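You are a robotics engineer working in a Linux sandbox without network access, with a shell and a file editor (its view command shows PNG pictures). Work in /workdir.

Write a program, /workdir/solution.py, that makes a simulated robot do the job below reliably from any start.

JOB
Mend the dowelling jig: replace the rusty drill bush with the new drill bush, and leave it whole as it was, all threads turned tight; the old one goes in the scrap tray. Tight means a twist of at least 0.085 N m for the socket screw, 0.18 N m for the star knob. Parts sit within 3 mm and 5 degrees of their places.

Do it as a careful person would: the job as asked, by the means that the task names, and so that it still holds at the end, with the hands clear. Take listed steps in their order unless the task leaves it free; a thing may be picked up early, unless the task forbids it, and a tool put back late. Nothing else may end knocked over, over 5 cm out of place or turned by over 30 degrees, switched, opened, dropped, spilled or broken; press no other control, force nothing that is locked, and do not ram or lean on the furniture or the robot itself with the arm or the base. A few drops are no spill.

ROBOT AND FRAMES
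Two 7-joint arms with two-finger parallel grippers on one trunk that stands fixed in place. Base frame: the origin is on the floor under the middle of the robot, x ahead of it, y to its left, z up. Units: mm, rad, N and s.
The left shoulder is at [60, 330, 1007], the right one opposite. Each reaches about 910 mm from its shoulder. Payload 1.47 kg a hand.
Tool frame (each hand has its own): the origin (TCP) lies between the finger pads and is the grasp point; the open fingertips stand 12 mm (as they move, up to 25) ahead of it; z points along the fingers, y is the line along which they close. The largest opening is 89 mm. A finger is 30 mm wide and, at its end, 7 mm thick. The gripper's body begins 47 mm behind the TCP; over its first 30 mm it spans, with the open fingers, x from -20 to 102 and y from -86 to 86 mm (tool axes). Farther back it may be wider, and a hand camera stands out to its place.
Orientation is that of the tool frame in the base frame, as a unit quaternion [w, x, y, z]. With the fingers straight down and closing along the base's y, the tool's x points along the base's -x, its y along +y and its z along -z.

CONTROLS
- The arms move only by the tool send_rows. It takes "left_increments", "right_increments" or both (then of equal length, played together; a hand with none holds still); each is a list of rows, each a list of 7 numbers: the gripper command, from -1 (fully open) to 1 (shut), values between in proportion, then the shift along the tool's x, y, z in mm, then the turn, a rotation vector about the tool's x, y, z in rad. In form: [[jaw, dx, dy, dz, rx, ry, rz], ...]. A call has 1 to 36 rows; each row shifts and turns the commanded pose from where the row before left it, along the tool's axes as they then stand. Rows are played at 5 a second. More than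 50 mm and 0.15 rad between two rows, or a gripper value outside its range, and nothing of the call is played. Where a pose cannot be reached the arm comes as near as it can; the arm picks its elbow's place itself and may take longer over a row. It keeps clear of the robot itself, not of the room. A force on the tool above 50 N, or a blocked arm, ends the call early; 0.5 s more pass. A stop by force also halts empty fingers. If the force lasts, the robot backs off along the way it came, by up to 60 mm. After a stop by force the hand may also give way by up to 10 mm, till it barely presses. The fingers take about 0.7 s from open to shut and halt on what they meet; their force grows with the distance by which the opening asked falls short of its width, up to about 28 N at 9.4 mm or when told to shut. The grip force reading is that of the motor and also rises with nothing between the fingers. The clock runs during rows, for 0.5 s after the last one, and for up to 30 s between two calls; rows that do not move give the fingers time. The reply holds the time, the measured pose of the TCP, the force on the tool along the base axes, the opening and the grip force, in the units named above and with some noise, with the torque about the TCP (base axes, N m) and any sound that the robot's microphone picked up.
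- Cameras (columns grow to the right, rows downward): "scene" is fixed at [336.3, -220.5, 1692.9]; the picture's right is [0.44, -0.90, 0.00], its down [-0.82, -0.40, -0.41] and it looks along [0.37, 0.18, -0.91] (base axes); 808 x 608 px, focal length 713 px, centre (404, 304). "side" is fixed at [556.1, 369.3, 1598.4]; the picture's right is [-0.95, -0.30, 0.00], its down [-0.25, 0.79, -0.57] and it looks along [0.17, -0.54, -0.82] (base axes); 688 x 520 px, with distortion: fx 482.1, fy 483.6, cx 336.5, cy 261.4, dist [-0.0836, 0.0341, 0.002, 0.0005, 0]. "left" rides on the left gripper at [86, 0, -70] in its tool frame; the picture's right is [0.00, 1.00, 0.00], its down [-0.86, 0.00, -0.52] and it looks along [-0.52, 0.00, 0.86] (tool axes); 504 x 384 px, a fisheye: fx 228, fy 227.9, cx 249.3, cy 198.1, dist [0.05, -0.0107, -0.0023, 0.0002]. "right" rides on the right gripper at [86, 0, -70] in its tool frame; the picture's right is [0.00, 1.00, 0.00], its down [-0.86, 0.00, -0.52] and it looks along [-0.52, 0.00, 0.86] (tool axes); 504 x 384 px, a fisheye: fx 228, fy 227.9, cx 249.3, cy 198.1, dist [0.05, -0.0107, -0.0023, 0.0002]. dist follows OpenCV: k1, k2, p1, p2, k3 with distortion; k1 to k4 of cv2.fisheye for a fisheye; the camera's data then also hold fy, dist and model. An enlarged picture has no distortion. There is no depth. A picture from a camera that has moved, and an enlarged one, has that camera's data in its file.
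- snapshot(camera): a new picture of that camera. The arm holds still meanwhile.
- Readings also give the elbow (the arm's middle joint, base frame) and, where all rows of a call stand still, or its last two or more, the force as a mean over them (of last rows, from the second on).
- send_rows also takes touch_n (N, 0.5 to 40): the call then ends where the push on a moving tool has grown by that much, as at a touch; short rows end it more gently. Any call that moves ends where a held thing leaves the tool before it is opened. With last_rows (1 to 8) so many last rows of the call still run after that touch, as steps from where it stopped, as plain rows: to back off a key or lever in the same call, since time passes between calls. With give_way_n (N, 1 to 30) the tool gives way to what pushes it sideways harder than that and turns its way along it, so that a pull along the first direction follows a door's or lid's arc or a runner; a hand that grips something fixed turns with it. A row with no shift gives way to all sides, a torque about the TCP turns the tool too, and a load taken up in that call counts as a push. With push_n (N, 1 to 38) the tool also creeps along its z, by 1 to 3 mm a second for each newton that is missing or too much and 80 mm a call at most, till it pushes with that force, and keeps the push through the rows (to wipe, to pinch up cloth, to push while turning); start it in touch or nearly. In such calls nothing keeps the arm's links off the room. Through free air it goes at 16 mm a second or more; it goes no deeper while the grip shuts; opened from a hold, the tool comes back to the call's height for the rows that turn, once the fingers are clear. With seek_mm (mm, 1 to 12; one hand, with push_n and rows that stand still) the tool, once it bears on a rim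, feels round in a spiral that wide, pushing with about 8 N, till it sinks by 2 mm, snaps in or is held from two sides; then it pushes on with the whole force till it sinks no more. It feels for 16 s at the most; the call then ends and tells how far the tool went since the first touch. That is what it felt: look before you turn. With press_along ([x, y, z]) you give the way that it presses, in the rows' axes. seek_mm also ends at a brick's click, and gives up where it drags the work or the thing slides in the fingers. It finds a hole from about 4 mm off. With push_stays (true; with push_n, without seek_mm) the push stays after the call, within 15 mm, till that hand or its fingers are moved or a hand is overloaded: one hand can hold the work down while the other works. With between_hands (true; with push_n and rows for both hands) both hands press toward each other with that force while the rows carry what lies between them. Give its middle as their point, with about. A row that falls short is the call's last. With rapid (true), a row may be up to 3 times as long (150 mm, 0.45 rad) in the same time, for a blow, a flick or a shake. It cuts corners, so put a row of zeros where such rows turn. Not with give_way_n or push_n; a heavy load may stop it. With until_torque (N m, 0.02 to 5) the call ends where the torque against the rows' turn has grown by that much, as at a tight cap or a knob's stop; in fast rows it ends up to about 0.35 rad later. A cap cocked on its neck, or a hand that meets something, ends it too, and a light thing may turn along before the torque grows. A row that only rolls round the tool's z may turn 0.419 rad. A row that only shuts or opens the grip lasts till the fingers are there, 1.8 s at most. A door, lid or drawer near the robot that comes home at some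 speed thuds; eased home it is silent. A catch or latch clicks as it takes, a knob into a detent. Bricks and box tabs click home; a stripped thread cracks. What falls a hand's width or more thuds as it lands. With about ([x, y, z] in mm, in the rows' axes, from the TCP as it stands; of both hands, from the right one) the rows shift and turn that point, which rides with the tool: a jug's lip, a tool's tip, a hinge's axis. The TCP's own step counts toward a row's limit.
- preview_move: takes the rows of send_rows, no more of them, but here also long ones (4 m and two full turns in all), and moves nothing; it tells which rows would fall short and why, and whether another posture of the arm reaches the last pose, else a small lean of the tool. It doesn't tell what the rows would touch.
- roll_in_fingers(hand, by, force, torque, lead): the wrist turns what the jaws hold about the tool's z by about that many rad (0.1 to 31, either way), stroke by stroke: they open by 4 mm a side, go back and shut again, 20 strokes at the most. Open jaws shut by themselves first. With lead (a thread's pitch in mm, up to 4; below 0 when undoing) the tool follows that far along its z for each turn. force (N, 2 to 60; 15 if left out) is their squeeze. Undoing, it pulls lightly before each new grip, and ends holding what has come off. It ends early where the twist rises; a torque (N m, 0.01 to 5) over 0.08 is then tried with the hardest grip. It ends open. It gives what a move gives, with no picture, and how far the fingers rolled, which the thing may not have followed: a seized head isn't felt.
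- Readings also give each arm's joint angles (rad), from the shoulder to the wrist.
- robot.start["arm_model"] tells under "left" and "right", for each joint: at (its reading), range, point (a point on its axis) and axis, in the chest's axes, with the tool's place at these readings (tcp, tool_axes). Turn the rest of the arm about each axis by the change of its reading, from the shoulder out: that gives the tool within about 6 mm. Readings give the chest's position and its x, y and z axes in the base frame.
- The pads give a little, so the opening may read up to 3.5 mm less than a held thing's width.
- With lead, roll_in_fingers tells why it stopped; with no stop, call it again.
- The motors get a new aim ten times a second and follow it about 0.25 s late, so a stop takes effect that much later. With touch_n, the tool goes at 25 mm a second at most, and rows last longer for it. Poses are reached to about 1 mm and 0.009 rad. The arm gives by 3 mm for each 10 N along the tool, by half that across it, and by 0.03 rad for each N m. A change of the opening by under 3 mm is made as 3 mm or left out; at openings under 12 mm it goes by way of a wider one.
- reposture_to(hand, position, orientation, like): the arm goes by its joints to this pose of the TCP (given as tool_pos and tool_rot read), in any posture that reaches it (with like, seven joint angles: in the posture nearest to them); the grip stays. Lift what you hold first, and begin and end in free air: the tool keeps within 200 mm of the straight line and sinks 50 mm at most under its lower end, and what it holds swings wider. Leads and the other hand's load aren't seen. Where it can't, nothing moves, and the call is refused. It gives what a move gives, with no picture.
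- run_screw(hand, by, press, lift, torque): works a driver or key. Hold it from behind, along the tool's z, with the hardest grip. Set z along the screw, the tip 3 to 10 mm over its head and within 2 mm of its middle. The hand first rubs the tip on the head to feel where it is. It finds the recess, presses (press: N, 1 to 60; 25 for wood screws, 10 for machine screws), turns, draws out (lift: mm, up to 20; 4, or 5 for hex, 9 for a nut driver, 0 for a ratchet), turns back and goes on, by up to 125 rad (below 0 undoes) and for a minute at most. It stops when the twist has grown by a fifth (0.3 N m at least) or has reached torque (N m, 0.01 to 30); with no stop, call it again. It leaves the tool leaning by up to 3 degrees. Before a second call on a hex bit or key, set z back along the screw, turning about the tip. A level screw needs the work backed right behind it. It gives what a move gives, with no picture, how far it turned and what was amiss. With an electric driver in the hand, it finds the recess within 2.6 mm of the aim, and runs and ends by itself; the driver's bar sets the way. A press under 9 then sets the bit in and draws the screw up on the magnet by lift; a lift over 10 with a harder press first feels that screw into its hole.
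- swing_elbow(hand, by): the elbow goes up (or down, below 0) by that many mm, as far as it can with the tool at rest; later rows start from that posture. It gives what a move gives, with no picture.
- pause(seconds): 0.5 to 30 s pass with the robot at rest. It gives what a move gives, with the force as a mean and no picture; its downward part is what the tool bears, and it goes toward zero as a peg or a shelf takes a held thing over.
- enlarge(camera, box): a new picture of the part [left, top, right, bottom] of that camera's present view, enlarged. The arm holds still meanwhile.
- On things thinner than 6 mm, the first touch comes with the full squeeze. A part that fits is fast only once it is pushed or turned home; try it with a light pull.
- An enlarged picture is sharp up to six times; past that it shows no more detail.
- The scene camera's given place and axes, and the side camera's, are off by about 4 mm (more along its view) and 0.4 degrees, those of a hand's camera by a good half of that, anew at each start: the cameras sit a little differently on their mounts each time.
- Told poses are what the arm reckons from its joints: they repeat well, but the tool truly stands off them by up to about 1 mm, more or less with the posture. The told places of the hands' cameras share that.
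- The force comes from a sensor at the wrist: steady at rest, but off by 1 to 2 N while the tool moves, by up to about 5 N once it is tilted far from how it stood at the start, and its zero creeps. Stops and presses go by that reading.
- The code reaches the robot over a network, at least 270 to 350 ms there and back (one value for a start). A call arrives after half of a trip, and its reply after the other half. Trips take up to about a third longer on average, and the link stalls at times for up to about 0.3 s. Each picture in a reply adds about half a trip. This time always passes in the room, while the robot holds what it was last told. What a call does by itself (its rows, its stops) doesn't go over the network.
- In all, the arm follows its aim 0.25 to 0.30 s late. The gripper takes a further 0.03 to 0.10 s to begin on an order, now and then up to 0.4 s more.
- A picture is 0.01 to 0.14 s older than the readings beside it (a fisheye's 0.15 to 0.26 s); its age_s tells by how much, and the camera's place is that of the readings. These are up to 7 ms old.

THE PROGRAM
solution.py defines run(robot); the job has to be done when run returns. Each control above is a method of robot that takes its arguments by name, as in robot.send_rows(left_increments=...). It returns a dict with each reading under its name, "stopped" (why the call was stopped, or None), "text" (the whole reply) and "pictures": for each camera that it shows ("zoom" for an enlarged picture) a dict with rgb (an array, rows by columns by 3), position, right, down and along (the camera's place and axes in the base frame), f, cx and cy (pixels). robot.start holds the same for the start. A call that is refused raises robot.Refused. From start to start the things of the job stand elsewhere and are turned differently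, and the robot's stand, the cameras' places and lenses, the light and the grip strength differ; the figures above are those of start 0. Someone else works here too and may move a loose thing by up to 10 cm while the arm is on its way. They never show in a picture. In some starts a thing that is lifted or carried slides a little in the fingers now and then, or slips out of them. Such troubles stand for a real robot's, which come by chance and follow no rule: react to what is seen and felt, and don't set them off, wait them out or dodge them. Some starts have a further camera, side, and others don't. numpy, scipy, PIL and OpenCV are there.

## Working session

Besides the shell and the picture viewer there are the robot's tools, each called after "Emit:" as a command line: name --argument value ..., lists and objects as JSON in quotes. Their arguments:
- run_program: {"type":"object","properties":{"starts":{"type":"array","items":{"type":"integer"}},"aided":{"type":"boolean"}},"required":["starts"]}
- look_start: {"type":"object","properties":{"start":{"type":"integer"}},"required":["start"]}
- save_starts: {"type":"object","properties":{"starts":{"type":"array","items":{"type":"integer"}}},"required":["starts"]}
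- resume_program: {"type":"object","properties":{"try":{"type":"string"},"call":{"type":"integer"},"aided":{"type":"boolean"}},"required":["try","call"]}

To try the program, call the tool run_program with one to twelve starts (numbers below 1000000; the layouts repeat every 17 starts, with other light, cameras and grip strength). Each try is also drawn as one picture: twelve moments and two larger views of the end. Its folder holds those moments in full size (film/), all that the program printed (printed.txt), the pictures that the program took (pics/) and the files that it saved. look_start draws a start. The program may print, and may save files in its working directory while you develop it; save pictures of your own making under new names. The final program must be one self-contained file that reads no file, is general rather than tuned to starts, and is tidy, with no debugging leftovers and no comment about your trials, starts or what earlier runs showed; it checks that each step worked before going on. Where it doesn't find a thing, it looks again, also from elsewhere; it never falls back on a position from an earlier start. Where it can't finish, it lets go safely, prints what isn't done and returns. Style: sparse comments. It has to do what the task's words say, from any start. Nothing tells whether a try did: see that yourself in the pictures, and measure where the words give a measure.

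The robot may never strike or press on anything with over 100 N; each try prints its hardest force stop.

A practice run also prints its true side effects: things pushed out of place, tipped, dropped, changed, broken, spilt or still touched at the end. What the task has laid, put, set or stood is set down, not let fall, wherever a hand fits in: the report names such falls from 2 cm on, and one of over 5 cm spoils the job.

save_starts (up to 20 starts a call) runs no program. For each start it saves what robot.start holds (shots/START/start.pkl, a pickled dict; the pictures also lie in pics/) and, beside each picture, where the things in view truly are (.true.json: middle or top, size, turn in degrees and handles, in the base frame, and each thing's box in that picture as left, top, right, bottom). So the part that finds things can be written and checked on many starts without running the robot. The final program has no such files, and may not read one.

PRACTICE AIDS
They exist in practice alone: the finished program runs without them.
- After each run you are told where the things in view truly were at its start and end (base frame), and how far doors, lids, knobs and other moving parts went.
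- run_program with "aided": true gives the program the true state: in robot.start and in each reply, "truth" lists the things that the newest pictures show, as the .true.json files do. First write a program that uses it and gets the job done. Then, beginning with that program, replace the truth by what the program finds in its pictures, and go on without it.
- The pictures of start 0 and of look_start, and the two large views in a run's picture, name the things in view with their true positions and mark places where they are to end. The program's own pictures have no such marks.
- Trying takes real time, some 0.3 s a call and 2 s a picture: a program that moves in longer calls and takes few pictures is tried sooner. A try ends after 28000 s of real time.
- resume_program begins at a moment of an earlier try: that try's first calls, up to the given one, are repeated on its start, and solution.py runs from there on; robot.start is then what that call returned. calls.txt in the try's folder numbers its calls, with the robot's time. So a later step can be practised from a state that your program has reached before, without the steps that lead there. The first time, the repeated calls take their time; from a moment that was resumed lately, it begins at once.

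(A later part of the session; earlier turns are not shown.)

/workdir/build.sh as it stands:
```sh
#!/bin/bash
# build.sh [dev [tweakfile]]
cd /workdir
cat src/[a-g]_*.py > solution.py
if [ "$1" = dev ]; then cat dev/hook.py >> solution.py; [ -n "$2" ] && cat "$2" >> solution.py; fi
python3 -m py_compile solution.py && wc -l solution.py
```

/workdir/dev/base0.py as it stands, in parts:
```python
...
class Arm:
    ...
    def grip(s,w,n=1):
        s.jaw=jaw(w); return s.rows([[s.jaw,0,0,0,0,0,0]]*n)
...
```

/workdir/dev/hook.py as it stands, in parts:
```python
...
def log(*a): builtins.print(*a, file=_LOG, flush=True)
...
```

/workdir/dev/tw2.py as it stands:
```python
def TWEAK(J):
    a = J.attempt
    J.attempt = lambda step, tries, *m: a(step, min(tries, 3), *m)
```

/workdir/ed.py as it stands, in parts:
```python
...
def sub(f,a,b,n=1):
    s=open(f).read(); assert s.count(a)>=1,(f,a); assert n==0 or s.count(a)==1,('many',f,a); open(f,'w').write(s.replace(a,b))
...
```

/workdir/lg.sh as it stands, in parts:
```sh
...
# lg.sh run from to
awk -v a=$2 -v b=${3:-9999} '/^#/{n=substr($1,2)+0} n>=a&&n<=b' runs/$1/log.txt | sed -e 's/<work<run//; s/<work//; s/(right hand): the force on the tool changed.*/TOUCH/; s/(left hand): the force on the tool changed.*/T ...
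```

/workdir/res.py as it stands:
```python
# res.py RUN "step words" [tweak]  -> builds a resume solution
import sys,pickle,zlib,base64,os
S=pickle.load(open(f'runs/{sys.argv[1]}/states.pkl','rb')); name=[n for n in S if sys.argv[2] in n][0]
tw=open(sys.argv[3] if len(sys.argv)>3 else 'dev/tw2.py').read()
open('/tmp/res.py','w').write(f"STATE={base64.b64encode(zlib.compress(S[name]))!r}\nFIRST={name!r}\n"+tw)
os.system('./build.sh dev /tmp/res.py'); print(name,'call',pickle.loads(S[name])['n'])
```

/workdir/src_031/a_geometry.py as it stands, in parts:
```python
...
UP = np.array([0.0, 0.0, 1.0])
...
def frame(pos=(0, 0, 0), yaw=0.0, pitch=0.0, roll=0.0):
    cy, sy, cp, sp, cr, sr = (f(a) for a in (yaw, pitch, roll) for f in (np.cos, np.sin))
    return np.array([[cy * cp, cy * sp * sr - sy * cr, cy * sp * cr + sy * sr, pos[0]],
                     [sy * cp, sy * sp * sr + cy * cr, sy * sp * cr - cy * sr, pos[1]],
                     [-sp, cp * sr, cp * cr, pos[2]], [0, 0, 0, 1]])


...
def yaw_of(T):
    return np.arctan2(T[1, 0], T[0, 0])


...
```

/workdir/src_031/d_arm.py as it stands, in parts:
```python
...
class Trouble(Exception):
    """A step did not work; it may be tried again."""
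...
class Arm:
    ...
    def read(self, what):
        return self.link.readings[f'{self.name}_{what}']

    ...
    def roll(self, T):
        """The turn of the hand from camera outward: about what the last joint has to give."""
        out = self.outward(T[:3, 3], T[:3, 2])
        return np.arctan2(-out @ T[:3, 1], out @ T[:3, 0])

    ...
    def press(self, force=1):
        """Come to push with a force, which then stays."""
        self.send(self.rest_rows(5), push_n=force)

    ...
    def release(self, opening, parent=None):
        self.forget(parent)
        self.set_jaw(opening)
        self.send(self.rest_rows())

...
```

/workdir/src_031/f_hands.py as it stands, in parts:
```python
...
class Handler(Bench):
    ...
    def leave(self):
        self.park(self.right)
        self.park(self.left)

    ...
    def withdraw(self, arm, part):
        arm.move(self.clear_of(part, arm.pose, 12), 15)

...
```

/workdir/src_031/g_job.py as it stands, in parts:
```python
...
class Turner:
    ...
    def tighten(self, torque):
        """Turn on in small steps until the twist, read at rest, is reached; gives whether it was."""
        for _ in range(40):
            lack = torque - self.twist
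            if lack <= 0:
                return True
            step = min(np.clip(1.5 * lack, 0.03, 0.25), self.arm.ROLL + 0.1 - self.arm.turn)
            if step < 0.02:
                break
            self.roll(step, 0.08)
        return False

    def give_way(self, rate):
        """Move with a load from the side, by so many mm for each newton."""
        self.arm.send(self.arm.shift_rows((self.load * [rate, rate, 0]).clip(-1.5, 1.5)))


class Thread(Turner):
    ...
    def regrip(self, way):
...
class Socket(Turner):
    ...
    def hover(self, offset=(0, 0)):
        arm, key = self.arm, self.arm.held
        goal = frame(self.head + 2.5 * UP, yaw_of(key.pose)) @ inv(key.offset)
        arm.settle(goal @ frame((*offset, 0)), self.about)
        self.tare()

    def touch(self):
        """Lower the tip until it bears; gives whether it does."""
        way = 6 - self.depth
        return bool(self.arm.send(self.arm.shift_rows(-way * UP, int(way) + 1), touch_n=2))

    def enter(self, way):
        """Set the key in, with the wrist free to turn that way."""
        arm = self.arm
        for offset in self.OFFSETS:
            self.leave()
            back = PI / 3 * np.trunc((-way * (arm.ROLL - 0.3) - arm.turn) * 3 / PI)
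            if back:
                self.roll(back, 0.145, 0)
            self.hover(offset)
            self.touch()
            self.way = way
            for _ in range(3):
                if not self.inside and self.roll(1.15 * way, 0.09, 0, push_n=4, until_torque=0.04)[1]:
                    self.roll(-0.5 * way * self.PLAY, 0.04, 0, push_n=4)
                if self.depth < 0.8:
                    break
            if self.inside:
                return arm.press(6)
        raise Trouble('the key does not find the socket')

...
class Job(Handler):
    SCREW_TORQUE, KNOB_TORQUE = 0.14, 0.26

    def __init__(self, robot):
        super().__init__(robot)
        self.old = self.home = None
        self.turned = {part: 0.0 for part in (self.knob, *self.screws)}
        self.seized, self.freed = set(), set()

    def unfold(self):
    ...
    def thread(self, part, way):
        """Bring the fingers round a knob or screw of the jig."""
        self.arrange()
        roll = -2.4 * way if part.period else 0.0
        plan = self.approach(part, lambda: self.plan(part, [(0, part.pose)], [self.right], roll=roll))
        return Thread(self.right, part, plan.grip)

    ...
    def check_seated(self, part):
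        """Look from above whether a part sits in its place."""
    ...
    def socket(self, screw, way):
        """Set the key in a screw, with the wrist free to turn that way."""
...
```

```bash
cd /workdir && cat > /tmp/brk.py <<'E'
def TWEAK(J):
    def back(screw):
        s = J.socket(screw, -1)
        s.arm.press(10)
        for _ in range(14):
            s.roll(-0.025, 0.03)
            log('   BACK', round(s.arm.turn, 3), round(s.twist, 3))
        for _ in range(60):
            s.roll(0.04, 0.04)
            log('   FORTH', round(s.arm.turn, 3), round(s.twist, 3))
            if s.twist > 0.25 or s.arm.turn > 2.85: break
        s.way = 1
        s.leave()
    J.steps = lambda: [('back second', lambda: back(J.screws[1])), ('back first', lambda: back(J.screws[0]))]
E
python3 res.py 032_start100 "put the key back" /tmp/brk.py
```

```text
2456 solution.py
put the key back call 502
```

Emit:
resume_program --try "032_start100" --call 502

```text
start 100: the program ran to its end; ended at 1388 s after 118 calls; force stops 0; side effects: jig key is still touched; picture: runs/034_start100/film.png
truly, at the start (base frame, mm): dowelling jig body middle [634.0, -135.0, 782.0], turned -68.0 degrees; drill bush middle [613.0, -109.0, 779.0], turned -68.0 degrees; drill bush middle [755.0, 170.0, 769.0], turned -105.0 degrees; drill bush middle [636.0, -168.0, 779.0], turned -68.0 degrees; keeper plate middle [634.0, -135.0, 792.0], turned -68.0 degrees; stop bar middle [650.0, -129.0, 801.0], turned -68.0 degrees; socket screw middle [603.0, -86.0, 786.0], turned -68.0 degrees; socket screw middle [646.0, -192.0, 786.0], turned -68.0 degrees; star knob middle [650.0, -129.0, 820.0], turned -68.0 degrees; rusty drill bush middle [624.0, -139.0,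 779.0], turned -68.0 degrees; scrap tray top [790.0, -350.0, 753.0], turned -90.0 degrees; tee handle hex key middle [633.0, -349.0, 810.0], turned -90.0 degrees; jig repair job board middle [705.0, -100.0, 767.0], turned -90.0 degrees
truly, at the end (base frame, mm): dowelling jig body middle [634.0, -135.0, 782.0], turned -68.0 degrees; drill bush middle [614.0, -109.0, 779.0], turned -70.0 degrees; drill bush middle [625.0, -138.0, 779.0], turned -148.0 degrees; drill bush middle [637.0, -168.0, 779.0], turned -69.0 degrees; keeper plate middle [634.0, -135.0, 792.0], turned -68.0 degrees; stop bar middle [719.0, -140.0, 757.0], turned -67.0 degrees; socket screw middle [604.0, -86.0, 786.0], turned -27.0 degrees; socket screw middle [646.0, -191.0, 786.0], turned 70.0 degrees; star knob middle [588.0, -230.0, 760.0], turned 0.0 degrees; rusty drill bush middle [791.0, -349.0, 773.0], turned 61.0 degrees; scrap tray top [791.0, -350.0, 753.0], turned -90.0 degrees; tee handle hex key middle [604.0, -86.0, 858.0], turned -60.0 degrees; jig repair job board middle [706.0, -100.0, 767.0], turned -90.0 degrees; scrap tray middle [791.0, -350.0, 760.0], turned -90.0 degrees; dowelling jig leaflet middle [1030.0, -66.0, 873.0], turned -87.0 degrees
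#620 The jig is mended.
```

```bash
cd /workdir && grep -E "BACK|FORTH| ON |!!|>>>" runs/034_start100/log.txt | awk '{printf "%s %s %s | ", substr($1,1,1),$2,$3} END{print ""}' | fold -w 200
```

```text
> back second | B 1.874 -0.009 | B 1.843 -0.039 | B 1.822 -0.03 | B 1.795 -0.079 | B 1.767 -0.069 | B 1.749 -0.099 | B 1.722 -0.079 | B 1.695 -0.059 | B 1.671 -0.069 | B 1.647 -0.059 | B 1.618 -0.069 
| B 1.595 -0.069 | B 1.572 -0.069 | B 1.545 -0.059 | F 1.584 0.012 | F 1.625 0.041 | F 1.667 0.021 | F 1.703 0.02 | F 1.74 0.03 | F 1.786 0.031 | F 1.824 0.041 | F 1.86 0.021 | F 1.905 0.071 | F 1.945
 0.081 | F 1.98 0.121 | F 2.023 0.112 | F 2.065 0.121 | F 2.1 0.111 | F 2.142 0.14 | F 2.184 0.121 | F 2.221 0.131 | F 2.266 0.17 | F 2.304 0.15 | F 2.344 0.151 | F 2.381 0.181 | F 2.422 0.161 | F 2.4
66 0.161 | F 2.498 0.181 | F 2.542 0.211 | F 2.58 0.201 | F 2.625 0.201 | F 2.668 0.211 | F 2.7 0.221 | F 2.74 0.201 | F 2.785 0.232 | F 2.823 0.222 | F 2.867 0.221 | > back first | B 1.488 -0.02 | B 
1.462 -0.04 | B 1.438 -0.04 | B 1.417 -0.029 | B 1.39 -0.05 | B 1.367 -0.08 | B 1.349 -0.23 | B 1.323 -0.28 | B 1.297 -0.27 | B 1.277 -0.26 | B 1.246 -0.25 | B 1.22 -0.25 | B 1.194 -0.24 | B 1.176 -0.
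21 | F 1.204 0.01 | F 1.247 0.02 | F 1.289 0.02 | F 1.319 0.01 | F 1.363 0.009 | F 1.402 0.05 | F 1.442 0.02 | F 1.481 0.02 | F 1.528 0.07 | F 1.554 0.24 | F 1.594 0.31 | > The jig | 
```

```bash
cd /workdir && for r in 108 109 110; do echo == $r; awk '/>>> fit and tighten/{f=1} />>> slide the jig/{f=0} f' runs/032_start$r/log.txt | grep -E "match|roll<tighten|press<fit|give_way|twist" | grep -B1 -A1 -E "match|roll<tighten|give_way" | grep -v "^--" | sed 's/<work<run//; s/<work//; s/  */ /g' | awk '/twist/{printf "   %s\n",$0; next} {printf "%s", substr($0,1,130); if (/match/) print ""}' | tail -16; done
```

```text
== 108
 match[87] star knob 0.89 moved 0.1 c[586.9 -90. 760. ] yaw 25.4 tilt 0.0
 match[88] jig 0.95 moved 0.3 c[ 631.7 -169.5 782.5] yaw -124.1 tilt 0.0
    twist -0.005 load [ 1.2 -1.6 2.3]
#680 1541s r press<fit_knob x5 {'push_n': 14} p[ 646.6 -179.4 842.5] tilt0.4 r -1.37 w27.5 F[-7. -1.5 12.5] Tz0.03 #681 1542s r give_way<fit_knob x1 p[ 646.6 -179.4 842.5] tilt0.3 r -1.37 w27.5 F[-5.3 -1.1 13.7] Tz0.03     twist 0.020 load [-4.8 -1.2 13.2]
#682 1544s r roll<tighten<fit_knob x4 p[ 646.7 -179.4 842.4] tilt0.4 r -1.13 w27.5 F[-5.4 -1.2 13.9] Tz0.12     twist 0.109 load [-4.9 -1.3 13.4]
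#683 1545s r roll<tighten<fit_knob x3 p[ 646.7 -179.5 842.4] tilt0.4 r -0.90 w27.5 F[-5.8 -1.5 14.1] Tz0.19     twist 0.179 load [-5.3 -1.6 13.6]
#684 1546s r roll<tighten<fit_knob x2 p[ 646.7 -179.4 842.3] tilt0.3 r -0.78 w27.5 F[-3.3 -1.3 13.4] Tz0.22     twist 0.209 load [-2.8 -1.4 12.9]
#685 1548s r roll<tighten<fit_knob x1 p[ 646.7 -179.5 842.3] tilt0.3 r -0.70 w27.5 F[-3.4 -1.2 13.1] Tz0.21     twist 0.199 load [-2.9 -1.3 12.6]
#686 1549s r roll<tighten<fit_knob x2 p[ 646.7 -179.5 842.3] tilt0.3 r -0.62 w27.5 F[-4.1 -1.3 12.9] Tz0.23     twist 0.220 load [-3.6 -1.4 12.4]
#687 1550s r roll<tighten<fit_knob x1 p[ 646.7 -179.5 842.3] tilt0.2 r -0.55 w27.5 F[-3.9 -1.6 13. ] Tz0.25     twist 0.240 load [-3.4 -1.7 12.5]
#688 1551s r roll<tighten<fit_knob x1 p[ 646.7 -179.5 842.3] tilt0.2 r -0.52 w27.5 F[-4. -1. 13.] Tz0.26     twist 0.250 load [-3.5 -1.1 12.5]
#689 1552s r roll<tighten<fit_knob x1 p[ 646.9 -179.5 842.3] tilt0.3 r -0.49 w27.5 F[-3.9 -0.9 13. ] Tz0.26     twist 0.250 load [-3.4 -1. 12.5]
#690 1553s r roll<tighten<fit_knob x1 p[ 646.9 -179.5 842.3] tilt0.2 r -0.46 w27.5 F[-4.2 -0.8 12.7] Tz0.25     twist 0.240 load [-3.7 -0.9 12.2]
#691 1554s r roll<tighten<fit_knob x1 p[ 646.9 -179.5 842.3] tilt0.2 r -0.43 w27.5 F[-4.3 -1.4 13.1] Tz0.26     twist 0.250 load [-3.8 -1.5 12.6]
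#692 1555s r roll<tighten<fit_knob x1 p[ 646.9 -179.5 842.3] tilt0.2 r -0.40 w27.5 F[-2.8 -1. 12.4] Tz0.35     twist 0.340 load [-2.3 -1.1 11.9]
#693 1557s r press<fit_knob x5 {'push_n': 1} p[ 646.9 -179.5 842.3] tilt0.1 r -0.40 w27.5 F[1.7 0.5 3.1] Tz0.21  match[90] jig 0.91 moved 1.1 c[ 632.7 -170. 782.5] yaw -123.7 tilt 0.0
== 109
 match[79] star knob 0.93 moved 0.2 c[576.3 -21.3 760. ] yaw 24.1 tilt 0.0
 match[80] jig 0.92 moved 0.4 c[643.9 -8. 782.5] yaw -75.3 tilt 0.0
    twist 0.019 load [-0.9 -0.1 0.6]
#608 1407s r press<fit_knob x5 {'push_n': 14} p[660.7 -4.1 842.2] tilt0.2 r -1.69 w27.5 F[-4. -2.4 11.7] Tz-0.07 #609 1408s r give_way<fit_knob x1 p[660.6 -4.2 842.1] tilt0.2 r -1.69 w27.5 F[-1.5 -0.3 12.7] Tz-0.03     twist -0.009 load [-1.9 -0.9 12.3]
#610 1410s r roll<tighten<fit_knob x4 p[661. -3.9 842.1] tilt0.3 r -1.44 w27.5 F[-1.4 -0.6 12.2] Tz0.05     twist 0.072 load [-1.8 -1.2 11.8]
#611 1411s r roll<tighten<fit_knob x4 p[661.3 -3.7 842.2] tilt0.4 r -1.20 w27.5 F[-0.7 -1.1 12.2] Tz0.1     twist 0.122 load [-1.1 -1.7 11.8]
#612 1413s r roll<tighten<fit_knob x3 p[661.7 -3.7 842.1] tilt0.6 r -0.99 w27.5 F[-0.3 -1.6 12.1] Tz0.16     twist 0.181 load [-0.7 -2.2 11.7]
#613 1414s r roll<tighten<fit_knob x2 p[662.1 -4.1 841.9] tilt0.7 r -0.87 w27.5 F[-0.2 -0.9 11.9] Tz0.22     twist 0.242 load [-0.6 -1.5 11.5]
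#614 1415s r roll<tighten<fit_knob x1 p[662.1 -4.1 841.9] tilt0.7 r -0.84 w27.5 F[-1.1 -1.8 12. ] Tz0.24     twist 0.260 load [-1.5 -2.4 11.6]
#615 1416s r roll<tighten<fit_knob x1 p[662.2 -4.1 841.9] tilt0.7 r -0.81 w27.5 F[-0.4 -1.3 11.9] Tz0.22     twist 0.242 load [-0.8 -1.9 11.5]
#616 1417s r roll<tighten<fit_knob x1 p[662.3 -4.1 841.9] tilt0.7 r -0.78 w27.5 F[-0.7 -1.6 11.9] Tz0.23     twist 0.250 load [-1.1 -2.2 11.5]
#617 1418s r roll<tighten<fit_knob x1 p[662.3 -4.1 841.9] tilt0.7 r -0.75 w27.5 F[-0.7 -0.8 12. ] Tz0.32     twist 0.342 load [-1.1 -1.4 11.6]
#618 1420s r press<fit_knob x5 {'push_n': 1} p[662.3 -4.2 841.9] tilt0.7 r -0.75 w27.5 F[3.8 1.9 3.4] Tz0.1  match[82] jig 0.91 moved 2.2 c[645.1 -9.9 782.5] yaw -76.1 tilt 0.0
== 110
 match[77] star knob 0.96 moved 1.6 c[ 659.8 -189.3 760. ] yaw 7.6 tilt 0.0
 match[78] jig 0.93 moved 0.5 c[617. -28.5 782.5] yaw -111.3 tilt 0.0
    twist 0.021 load [-2.3 0.5 3.6]
#542 1360s r press<fit_knob x5 {'push_n': 14} p[633.9 -34.5 842.7] tilt0.2 r -1.58 w27.6 F[-6.6 -4.1 12.4] Tz0.01 #543 1362s r give_way<fit_knob x1 p[633.9 -34.4 842.7] tilt0.2 r -1.58 w27.6 F[-3.5 -2.4 13. ] Tz0.03     twist 0.029 load [-3.4 -2.3 13.4]
#544 1363s r roll<tighten<fit_knob x4 p[634.1 -34.2 842.8] tilt0.0 r -1.34 w27.6 F[-3.2 -3.1 12.8] Tz0.1     twist 0.100 load [-3.1 -3. 13.2]
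#545 1365s r roll<tighten<fit_knob x4 p[634.2 -34.2 842.7] tilt0.1 r -1.10 w27.6 F[-3.7 -2.8 13.5] Tz0.15     twist 0.150 load [-3.6 -2.7 13.9]
#546 1366s r roll<tighten<fit_knob x3 p[634.3 -34.2 842.7] tilt0.3 r -0.93 w27.6 F[-3.9 -3. 13.1] Tz0.22     twist 0.221 load [-3.8 -2.9 13.5]
#547 1368s r roll<tighten<fit_knob x1 p[634.3 -34.3 842.6] tilt0.3 r -0.87 w27.6 F[-4.2 -2.9 12.7] Tz0.21     twist 0.211 load [-4.1 -2.8 13.1]
#548 1369s r roll<tighten<fit_knob x1 p[634.4 -34.3 842.6] tilt0.4 r -0.80 w27.6 F[-5.5 -4.5 13.4] Tz0.25     twist 0.250 load [-5.4 -4.4 13.8]
#549 1370s r roll<tighten<fit_knob x1 p[634.4 -34.2 842.6] tilt0.5 r -0.77 w27.6 F[-2.2 -1.9 12.2] Tz0.19     twist 0.191 load [-2.1 -1.8 12.6]
#550 1372s r roll<tighten<fit_knob x2 p[634.4 -34.2 842.6] tilt0.5 r -0.67 w27.6 F[-2.2 -1.8 12.1] Tz0.32     twist 0.321 load [-2.1 -1.7 12.5]
#551 1374s r press<fit_knob x5 {'push_n': 1} p[634.4 -34.2 842.6] tilt0.5 r -0.66 w27.6 F[2.2 1.1 2.9] Tz0.11  match[80] jig 0.92 moved 2.1 c[618.7 -27.2 782.5] yaw -112.8 tilt 0.0
```

```bash
cd /workdir && cat > /tmp/brk2.py <<'E'
def TWEAK(J):
    def back():
        t = J.thread(J.knob, 0.2)
        t.ends = {-1: 1.0, 1: -1.0}
        t.regrip(1)
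        t.arm.press(14); t.give_way(0.16)
        for _ in range(16):
            t.roll(-0.025, 0.03)
            log('   BACK', round(t.arm.turn, 3), round(t.twist, 3))
        for _ in range(40):
            t.roll(0.05, 0.05)
            log('   FORTH', round(t.arm.turn, 3), round(t.twist, 3))
            if t.twist > 0.55 or t.arm.turn > 2.85: break
        t.arm.press()
        t.arm.release(t.grip.opening); J.withdraw(t.arm, J.knob); J.check_seated(J.knob)
    J.steps = lambda: [('back knob', back)]
E
python3 res.py 032_start100 "slide the jig back" /tmp/brk2.py
```

```text
2458 solution.py
slide the jig back call 629
```

Emit:
resume_program --try "032_start100" --call 629

```text
start 100: the program ran to its end; ended at 1565 s after 59 calls; force stops 0; side effects: none; picture: runs/035_start100/film.png
truly, at the start (base frame, mm): dowelling jig body middle [634.0, -135.0, 782.0], turned -68.0 degrees; drill bush middle [613.0, -109.0, 779.0], turned -68.0 degrees; drill bush middle [755.0, 170.0, 769.0], turned -105.0 degrees; drill bush middle [636.0, -168.0, 779.0], turned -68.0 degrees; keeper plate middle [634.0, -135.0, 792.0], turned -68.0 degrees; stop bar middle [650.0, -129.0, 801.0], turned -68.0 degrees; socket screw middle [603.0, -86.0, 786.0], turned -68.0 degrees; socket screw middle [646.0, -192.0, 786.0], turned -68.0 degrees; star knob middle [650.0, -129.0, 820.0], turned -68.0 degrees; rusty drill bush middle [624.0, -139.0, 779.0], turned -68.0 degrees; scrap tray top [790.0, -350.0, 753.0], turned -90.0 degrees; tee handle hex key middle [633.0, -349.0, 810.0], turned -90.0 degrees; jig repair job board middle [705.0, -100.0, 767.0], turned -90.0 degrees
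truly, at the end (base frame, mm): dowelling jig body middle [631.0, -135.0, 782.0], turned -70.0 degrees; drill bush middle [611.0, -108.0, 779.0], turned -72.0 degrees; drill bush middle [622.0, -139.0, 779.0], turned -150.0 degrees; drill bush middle [633.0, -169.0, 779.0], turned -71.0 degrees; keeper plate middle [631.0, -135.0, 792.0], turned -70.0 degrees; stop bar middle [647.0, -129.0, 801.0], turned -70.0 degrees; socket screw middle [602.0, -85.0, 786.0], turned -37.0 degrees; socket screw middle [641.0, -192.0, 786.0], turned 114.0 degrees; star knob middle [647.0, -129.0, 820.0], turned -47.0 degrees; rusty drill bush middle [791.0, -349.0, 773.0], turned 61.0 degrees; scrap tray top [791.0, -349.0, 753.0], turned -90.0 degrees; jig repair job board middle [706.0, -99.0, 767.0], turned -90.0 degrees; tee handle hex key middle [635.0, -350.0, 810.0], turned -90.0 degrees; scrap tray middle [791.0, -349.0, 760.0], turned -90.0 degrees; dowelling jig leaflet middle [1030.0, -66.0, 873.0], turned -87.0 degrees
#630   the right arm did not get there (None)
#688 The jig is mended.
```

```bash
cd /workdir && grep -E "BACK|FORTH| ON |!!|>>>" runs/035_start100/log.txt | awk '{printf "%s %s %s | ", substr($1,1,1),$2,$3} END{print ""}' | fold -w 200; grep match runs/035_start100/log.txt
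```

```text
> back knob | > the right | B 0.272 -0.178 | B 0.24 -0.179 | B 0.216 -0.159 | B 0.194 -0.189 | B 0.17 -0.17 | B 0.143 -0.159 | B 0.115 -0.149 | B 0.091 -0.149 | B 0.067 -0.129 | B 0.039 -0.159 | B 0.0
16 -0.109 | B -0.01 -0.11 | B -0.032 -0.119 | B -0.057 -0.149 | B -0.083 -0.099 | B -0.108 -0.089 | F -0.069 0.12 | F -0.02 0.15 | F 0.029 0.152 | F 0.076 0.151 | F 0.124 0.231 | F 0.178 0.18 | F 0.22
7 0.291 | F 0.275 0.241 | F 0.324 0.261 | F 0.373 0.313 | F 0.424 0.3 | F 0.472 0.32 | F 0.521 0.37 | F 0.575 0.331 | F 0.622 0.39 | F 0.674 0.402 | F 0.719 0.47 | F 0.769 0.411 | F 0.817 0.411 | F 0.
865 0.451 | F 0.919 0.481 | F 0.97 0.491 | F 1.014 0.461 | F 1.066 0.521 | F 1.119 0.481 | F 1.163 0.641 | > The jig | 
     match[0] jig 0.93 moved 4.4 c[ 630.6 -135.4  782.5] yaw -69.7 tilt 0.0
     match[2] jig 0.93 moved 0.8 c[ 631.1 -134.9  782.5] yaw -70.0 tilt 0.0
```

```bash
cd /workdir && cat > /tmp/e1.py <<'E'
exec(open('ed.py').read())
sub(G,"SCREW_TORQUE, KNOB_TORQUE = 0.14, 0.26","SCREW_TORQUE, KNOB_TORQUE = 0.2, 0.35      # a thread comes loose at about two thirds of this")
sub(G,"np.clip(1.5 * lack, 0.03, 0.25)","np.clip(2.5 * lack, 0.06, 0.25)")
sub(G,"goal = frame(self.head + 2.5 * UP, yaw_of(key.pose))","goal = frame(self.head + 5.5 * UP, yaw_of(key.pose))")
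sub(G,"""            self.touch()
            self.way = way
""","""            self.touch()
            if self.depth < -1.5:
                raise Trouble('the key has slid in the fingers')
            self.way = way
""")
E
python3 /tmp/e1.py; grep -n "shift_rows(3.5" src/g_job.py; cat /tmp/s1.py; cat src/e_bench.py
```

```text
584:        arm.send(arm.shift_rows(3.5 * UP, 2))
SALT, MOST, MOVE = 2, 1, 0.10; CHANCE = {'*':0.3,'hex key':0.7,'keeper plate':0.4}; ROWS = {'hex key':60,'keeper plate':40}
# practice only: lets held things fall at random moments, and shifts beliefs as if a thing had been moved
def TWEAK(J):
    rng = np.random.default_rng(int(abs(J.link.robot.start['right_tool_pos'][0] * 10 + J.link.robot.start['left_tool_pos'][1] * 1000)) + SALT)
    hold0, send0, st = Arm.hold, Arm.send, {'left': None, 'done': {}, 'moved': set()}
    def hold(self, part, grip):
        hold0(self, part, grip); st['left'] = None
        if part is not J.body and st['done'].get(part.name, 0) < MOST and rng.random() < CHANCE.get(part.name, CHANCE['*']):
            st['left'] = int(rng.integers(2, ROWS.get(part.name, 30)))
    def send(self, rows, **o):
        if self.held and st['left'] is not None and 'push_n' not in o:
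            if st['left'] < len(rows):
                k, st['left'] = st['left'], None; part = self.held
                if k and send0(self, rows[:k], **o): return 'touch'
                st['done'][part.name] = st['done'].get(part.name, 0) + 1
                builtins.print(f"#{_S['n']} INJECT slip {part.name} {carry(part.pose, part.shape.skin)[:, 2].min() - MAT:.0f} over mat"); log('>>>  INJECT slip', part.name)
                self.set_jaw(self.width + 9); self.link.call('send_rows', **{f'{self.name}_increments': np.array(self.rest_rows(2), float).tolist()})
                self.check_hold('left the tool')
            st['left'] -= len(rows)
        return send0(self, rows, **o)
    Arm.hold, Arm.send = hold, send
    approach0 = Handler.approach
    def approach(self, part, choose):
        root = self.root(part)
        if root.parent is None and not root.lost and root not in st['moved'] and rng.random() < MOVE and root is not J.body:
            spots = [T for _, T in self.free_places(root, root.rests[0], []) if 30 < apart(T, root.pose) < 100]
            if spots:
                T = spots[rng.integers(len(spots))]; d = (T - root.pose)[:3, 3] * [1, 1, 0]; st['moved'].add(root)
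                root.pose = frame(d) @ root.pose; builtins.print(f"#{_S['n']} INJECT moved {root.name} {d.round(0)}"); log('>>>  INJECT moved', root.name, d)
        return approach0(self, part, choose)
    Handler.approach = approach
    def search(part, s0=J.search):
        st['searches'] = st.get('searches', 0) + 1
        if st.get('failed', 0) > 1: raise Trouble('no more searching')
        try: s0(part)
        except Trouble: st['failed'] = st.get('failed', 0) + 1; raise
    J.search = search
    a = J.attempt
    J.attempt = lambda step, tries, *m: a(step, min(tries, 5), *m)


# ---------------------------------------------------------------- knowing where things are

MAT, BENCH = 749.0, 740.0
SURE = 0.6          # share of an outline that must be seen to believe a pose
QUARTER = PI / 2


class Bench:
    """The things on the bench, and the looking that keeps their poses true."""

    def __init__(self, robot):
        self.link = Link(robot)
        self.right, self.left = Arm(self.link, 'right'), Arm(self.link, 'left')
        self.fixed = {name: np.eye(4) for name in ('scene', 'side') if name in robot.start['pictures']}
        lengthwise, crosswise, sixfold = (0, PI), (QUARTER, -QUARTER), np.arange(6) * PI / 3
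        anyhow = np.arange(72) * PI / 36
        lying = (0, QUARTER - 0.15, QUARTER + 0.09, PI)
        bush_grips = [Grip((0, 0, 33), 14, 6, anyhow, 7), Grip((0, 0, 36.5), 14, 3.5, anyhow, 8),
                      Grip((0, 0, 22), 20, 6, anyhow, 8), Grip((0, 0, 20), 40, 5, lengthwise, 14, -QUARTER),
                      Grip((0, 0, 7), 14, 5, anyhow[::2], 8)]
        self.board = Part('board', board_shape(), 2 * PI)
        self.holder = Part('screw holder', holder_shape(), PI)
        self.block = Part('key block', block_shape(), PI)
        self.tray = Part('scrap tray', tray_shape(), PI, is_yellow)
        self.key = Part('hex key', key_shape(), PI, is_red,
                        [Grip((0, 0, 102), 20, 19, lengthwise, 20),
                         *(Grip((u, 0, 101), 22, 6, lengthwise, 12, roll) for u in (-24, 24) for roll in crosswise),
                         Grip((0, 0, 102), 76, 6, crosswise)], 40,
                        [QUARTER], grid(spread(-1.1, 1.1, 0.37), QUARTER + spread(-0.5, 0.5, 0.25)))
        self.body = Part('jig', body_shape(), 2 * PI, is_painted,
                         [Grip((u, 0, 24), 56, 5, lengthwise, 16) for u in (-42, 42)])
        self.plate = Plate('keeper plate', plate_shape(), 2 * PI, None, [Grip((0, 0, 5), 52, 3, lengthwise)], 33,
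                           props=[*grid((-0.45, -0.22, 0.22, 0.45), [0]), *grid([0], (-0.7, -0.35, 0.35, 0.7))])
        self.bar = Part('stop bar', bar_shape(), PI, is_red,
                        [Grip((0, 0, 8), 18, 0.5, lengthwise, 9), Grip((0, 0, 8), 16, -2, lengthwise, 9, -QUARTER)],
                        23, (0, 0.68, QUARTER), grid((0.3, 0.6), (0, QUARTER)))
        self.knob = Part('star knob', knob_shape(), PI / 3, None,
                         [Grip((0, 0, 15), 28, 7, sixfold, 11), Grip((0, 0, 15), 31, 7, sixfold + PI / 6, 11)], 7,
                         (0, 0.92, QUARTER, PI))
        self.screws = [Part('socket screw', screw_shape(), 0, None,
                            [Grip((6.5 * np.sign(u), 0, 23), 10, 1.4, lengthwise, 5), Grip((0, 0, 23), 10, 1.4, anyhow, 8)],
                            20, (QUARTER - 0.1, PI)) for u, _ in SCREW_SEATS]
        self.bushes = [Part('drill bush', bush_shape(), 0, None, bush_grips, 20, lying) for _ in BUSH_SEATS]
        self.new = Part('new bush', bush_shape(), 0, None, bush_grips, 20, lying)
        self.key.middle, self.plate.screws = self.key.grips[0].point, self.screws
        seats = [(self.key, self.block, frame((0, 0, 5), QUARTER)), (self.plate, self.body, frame((0, 0, 34))),
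                 (self.bar, self.body, frame((*STUD, 44))), (self.knob, self.body, frame((*STUD, 60))),
                 *((screw, self.plate, frame((*at, -10))) for screw, at in zip(self.screws, SCREW_SEATS)),
                 *((bush, self.body, frame((*at, 10))) for bush, at in zip(self.bushes, BUSH_SEATS))]
        for part, *seat in seats:
            part.parent, part.offset = part.seat = seat
        self.fittings = {self.holder: (-70, 250, 0), self.block: (-72, -250, 0), self.tray: (85, -250, 0)}
        self.parts = [self.board, *self.fittings, self.body, self.new] + [part for part, _, _ in seats]

    def root(self, part):
        while isinstance(part.parent, Part) and part is not self.key:
            part = part.parent
        return part

    def known(self, *without):
        return [p for p in self.parts if self.board.offset is not None and not self.root(p).lost
                and not any(p.rides_on(other) for other in without)]

    def figure(self, part):
        """The shape of a part with all that rides on it."""
        def within(p):
            return np.eye(4) if p is part else within(p.parent) @ p.offset
        shape = Shape()
        for p in self.parts:
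            if p.rides_on(part):
                shape.add(p.shape, within(p), outlined=p is part or p is not self.key)
        return shape

    def relief(self, *without, kept=()):
        held = [arm.held for arm in (self.left, self.right) if arm.held]
        things = [(p.shape, p.pose) for p in self.known(*without, *held)]
        things += [(Shape(50).box(200, 440, 0, 260, (345, 0)), self.board.pose), *kept]      # the leaflet's stand
        return Relief([Shape().add(shape, T, False) for shape, T in things], BENCH)

    def zoom(self, camera, points, *subjects):
        """A view from a hand (an Arm) or a fixed camera, with all but its subjects as cover."""
        if isinstance(camera, Arm):
            view = camera.picture(points)
        else:
            picture = self.link.enlarge(camera, self.link.robot.start['pictures'][camera], points)
            view = View(picture, self.fixed[camera] @ camera_pose(picture), Shape())
        for part in self.known(*subjects):
            view.cover.add(part.shape, part.pose, False)
        return view

    @staticmethod
    def around(points, margin):
        return (points[:, None] + margin * grid((-1, 1), (-1, 1), [0])).reshape(-1, 3)

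    def rate(self, view, part, shape, T):
        share = 1.0 if part.colour is None or part is self.body else view.colour_share(shape, T, part.colour)
        return view.score(shape, T) * min(1.0, 0.3 + 10 * share)

    def match(self, view, part, T, radius=8.0, turn=0.12, ways=FLAT):
        """The best (rating, pose) of a part near an expected pose."""
        shape = self.figure(part)
        middle = carry(T, shape.skin.mean(0))
        size = norm(carry(T, shape.skin)[:, :2] - middle[:2], axis=1).max()
        step = max(radius / 9, 0.7)
        turns = [0] if not part.period and tilt_of(T) < 0.3 else spread(-turn, turn, 1.5 * step / size)
        found = view.sweep(shape, [twist([0, 0, 0], a * UP, middle) @ T for a in turns], radius, step)
        poses = [fit([view], shape, F, ways, 1.5 * step + 0.5) for _, F in found[:2]]
        return max(((self.rate(view, part, shape, F), F) for F in poses), key=lambda f: f[0], default=(0, T))

    def scan(self, view, part, centre, radius, propped=False):
        """Likely (rating, pose) of a part lying anyhow within a radius, best first."""
        shape, relief = self.figure(part), self.relief(part, self.key)
        size = np.ptp(shape.skin, axis=0).max()
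        step, cell = np.clip(size / 30, 1.5, 4), max(24, size / 2.5)
        if part.colour:
            mask = part.colour(*view.rgb.astype(float).transpose(2, 0, 1))
        else:
            mask = np.hypot(*(norm(g, axis=2) for g in view.slopes(1))) > 0.07
        mask = mask.astype(np.uint8)
        for _, corners, _, size_of in view.cover.solids:
            if size_of < 100 and part is not self.body and corners[:, 2].max() > MAT + 5:
                hull = cv2.convexHull(np.clip(view.project(corners)[0], -3000, 3000).astype(np.int32))
                cv2.fillConvexPoly(mask, hull, 0)
                cv2.polylines(mask, [hull], True, 0, 5)
        total = cv2.integral(np.pad(mask, 100))
        span, found = spread(-radius, radius, cell), []
        for xy in centre[:2] + grid(span, span):
            floor = min(relief.under(xy), MAT + 44)
            pixel, scale = view.project(np.array([*xy, floor + 15]))
            if not view.inside(pixel):
                continue
            (u, v), r = pixel.astype(int) + 100, min(int(0.7 * cell / scale), 99)
            if (total[v + r, u + r] + total[v - r, u - r] - total[v + r, u - r] - total[v - r, u + r]) * scale < 25:
                continue
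            floors = {floor, min(floor, MAT)} if part is not self.body else {MAT}
            postures = part.postures(3.5 * step / size, floors, propped and MAT)
            poses = [part.resting(rest, xy, yaw, z) for rest, yaw, z in postures]
            found += view.sweep(shape, poses, 0.6 * cell, step)[:4]
        found = [(merit, T) for merit, T in found if relief.buried(carry(T, shape.skin), MAT + 5) < 0.12]
        poses = [fit([view], shape, T, FLAT, 1.5 * step) for _, T in distinct(found, shape, 4)[:24]]
        return distinct([(self.rate(view, part, shape, T), T) for T in poses], shape, 1)

    def locate_board(self):
        """The board's pose, and the fixed camera that shows it."""
        middle, shape = np.array([720, -100, MAT]), board_shape()
        for part, at in self.fittings.items():
            shape.add(part.shape, frame(at))
        for camera in self.fixed:
            view = self.zoom(camera, self.around(middle[None], 420), *self.parts)
            found = view.sweep(shape, [frame(middle, yaw) for yaw in spread(-0.3, 0.3, 0.025)], 240, 6)
            T = fit([view], shape, found[0][1], FLAT, 9)
            if view.score(shape, T) > 0.35:
                return T, camera
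        raise Trouble('the board was not found')

    def place_board(self, T):
        self.board.pose = T
        for part, at in self.fittings.items():
            part.pose = T @ frame(at)

    def follow_board(self):
        """If the board has slid, take all that stands on it to have gone along."""
        old, (new, _) = self.board.pose, self.locate_board()
        if norm(carry(new, self.board.shape.skin) - carry(old, self.board.shape.skin), axis=1).max() > 6:
            for part in self.parts:
                if part.parent is None and (abs(carry(inv(old), part.pose[:3, 3])[:2]) < [155, 320]).all():
                    part.pose = new @ inv(old) @ part.pose

    def survey(self):
        """Find the board and the jig on it."""
        T, camera = self.locate_board()
        self.place_board(T)
        self.body.pose, self.new.pose = T, T @ frame((45, 290, 0))
        self.body.lost = self.new.lost = True
        view = self.zoom(camera, carry(T, self.board.shape.skin), self.body)
        for rating, T in self.scan(view, self.body, T[:3, 3], 340)[:1]:
            if rating > SURE:
                self.body.pose, self.body.lost = T, False
```

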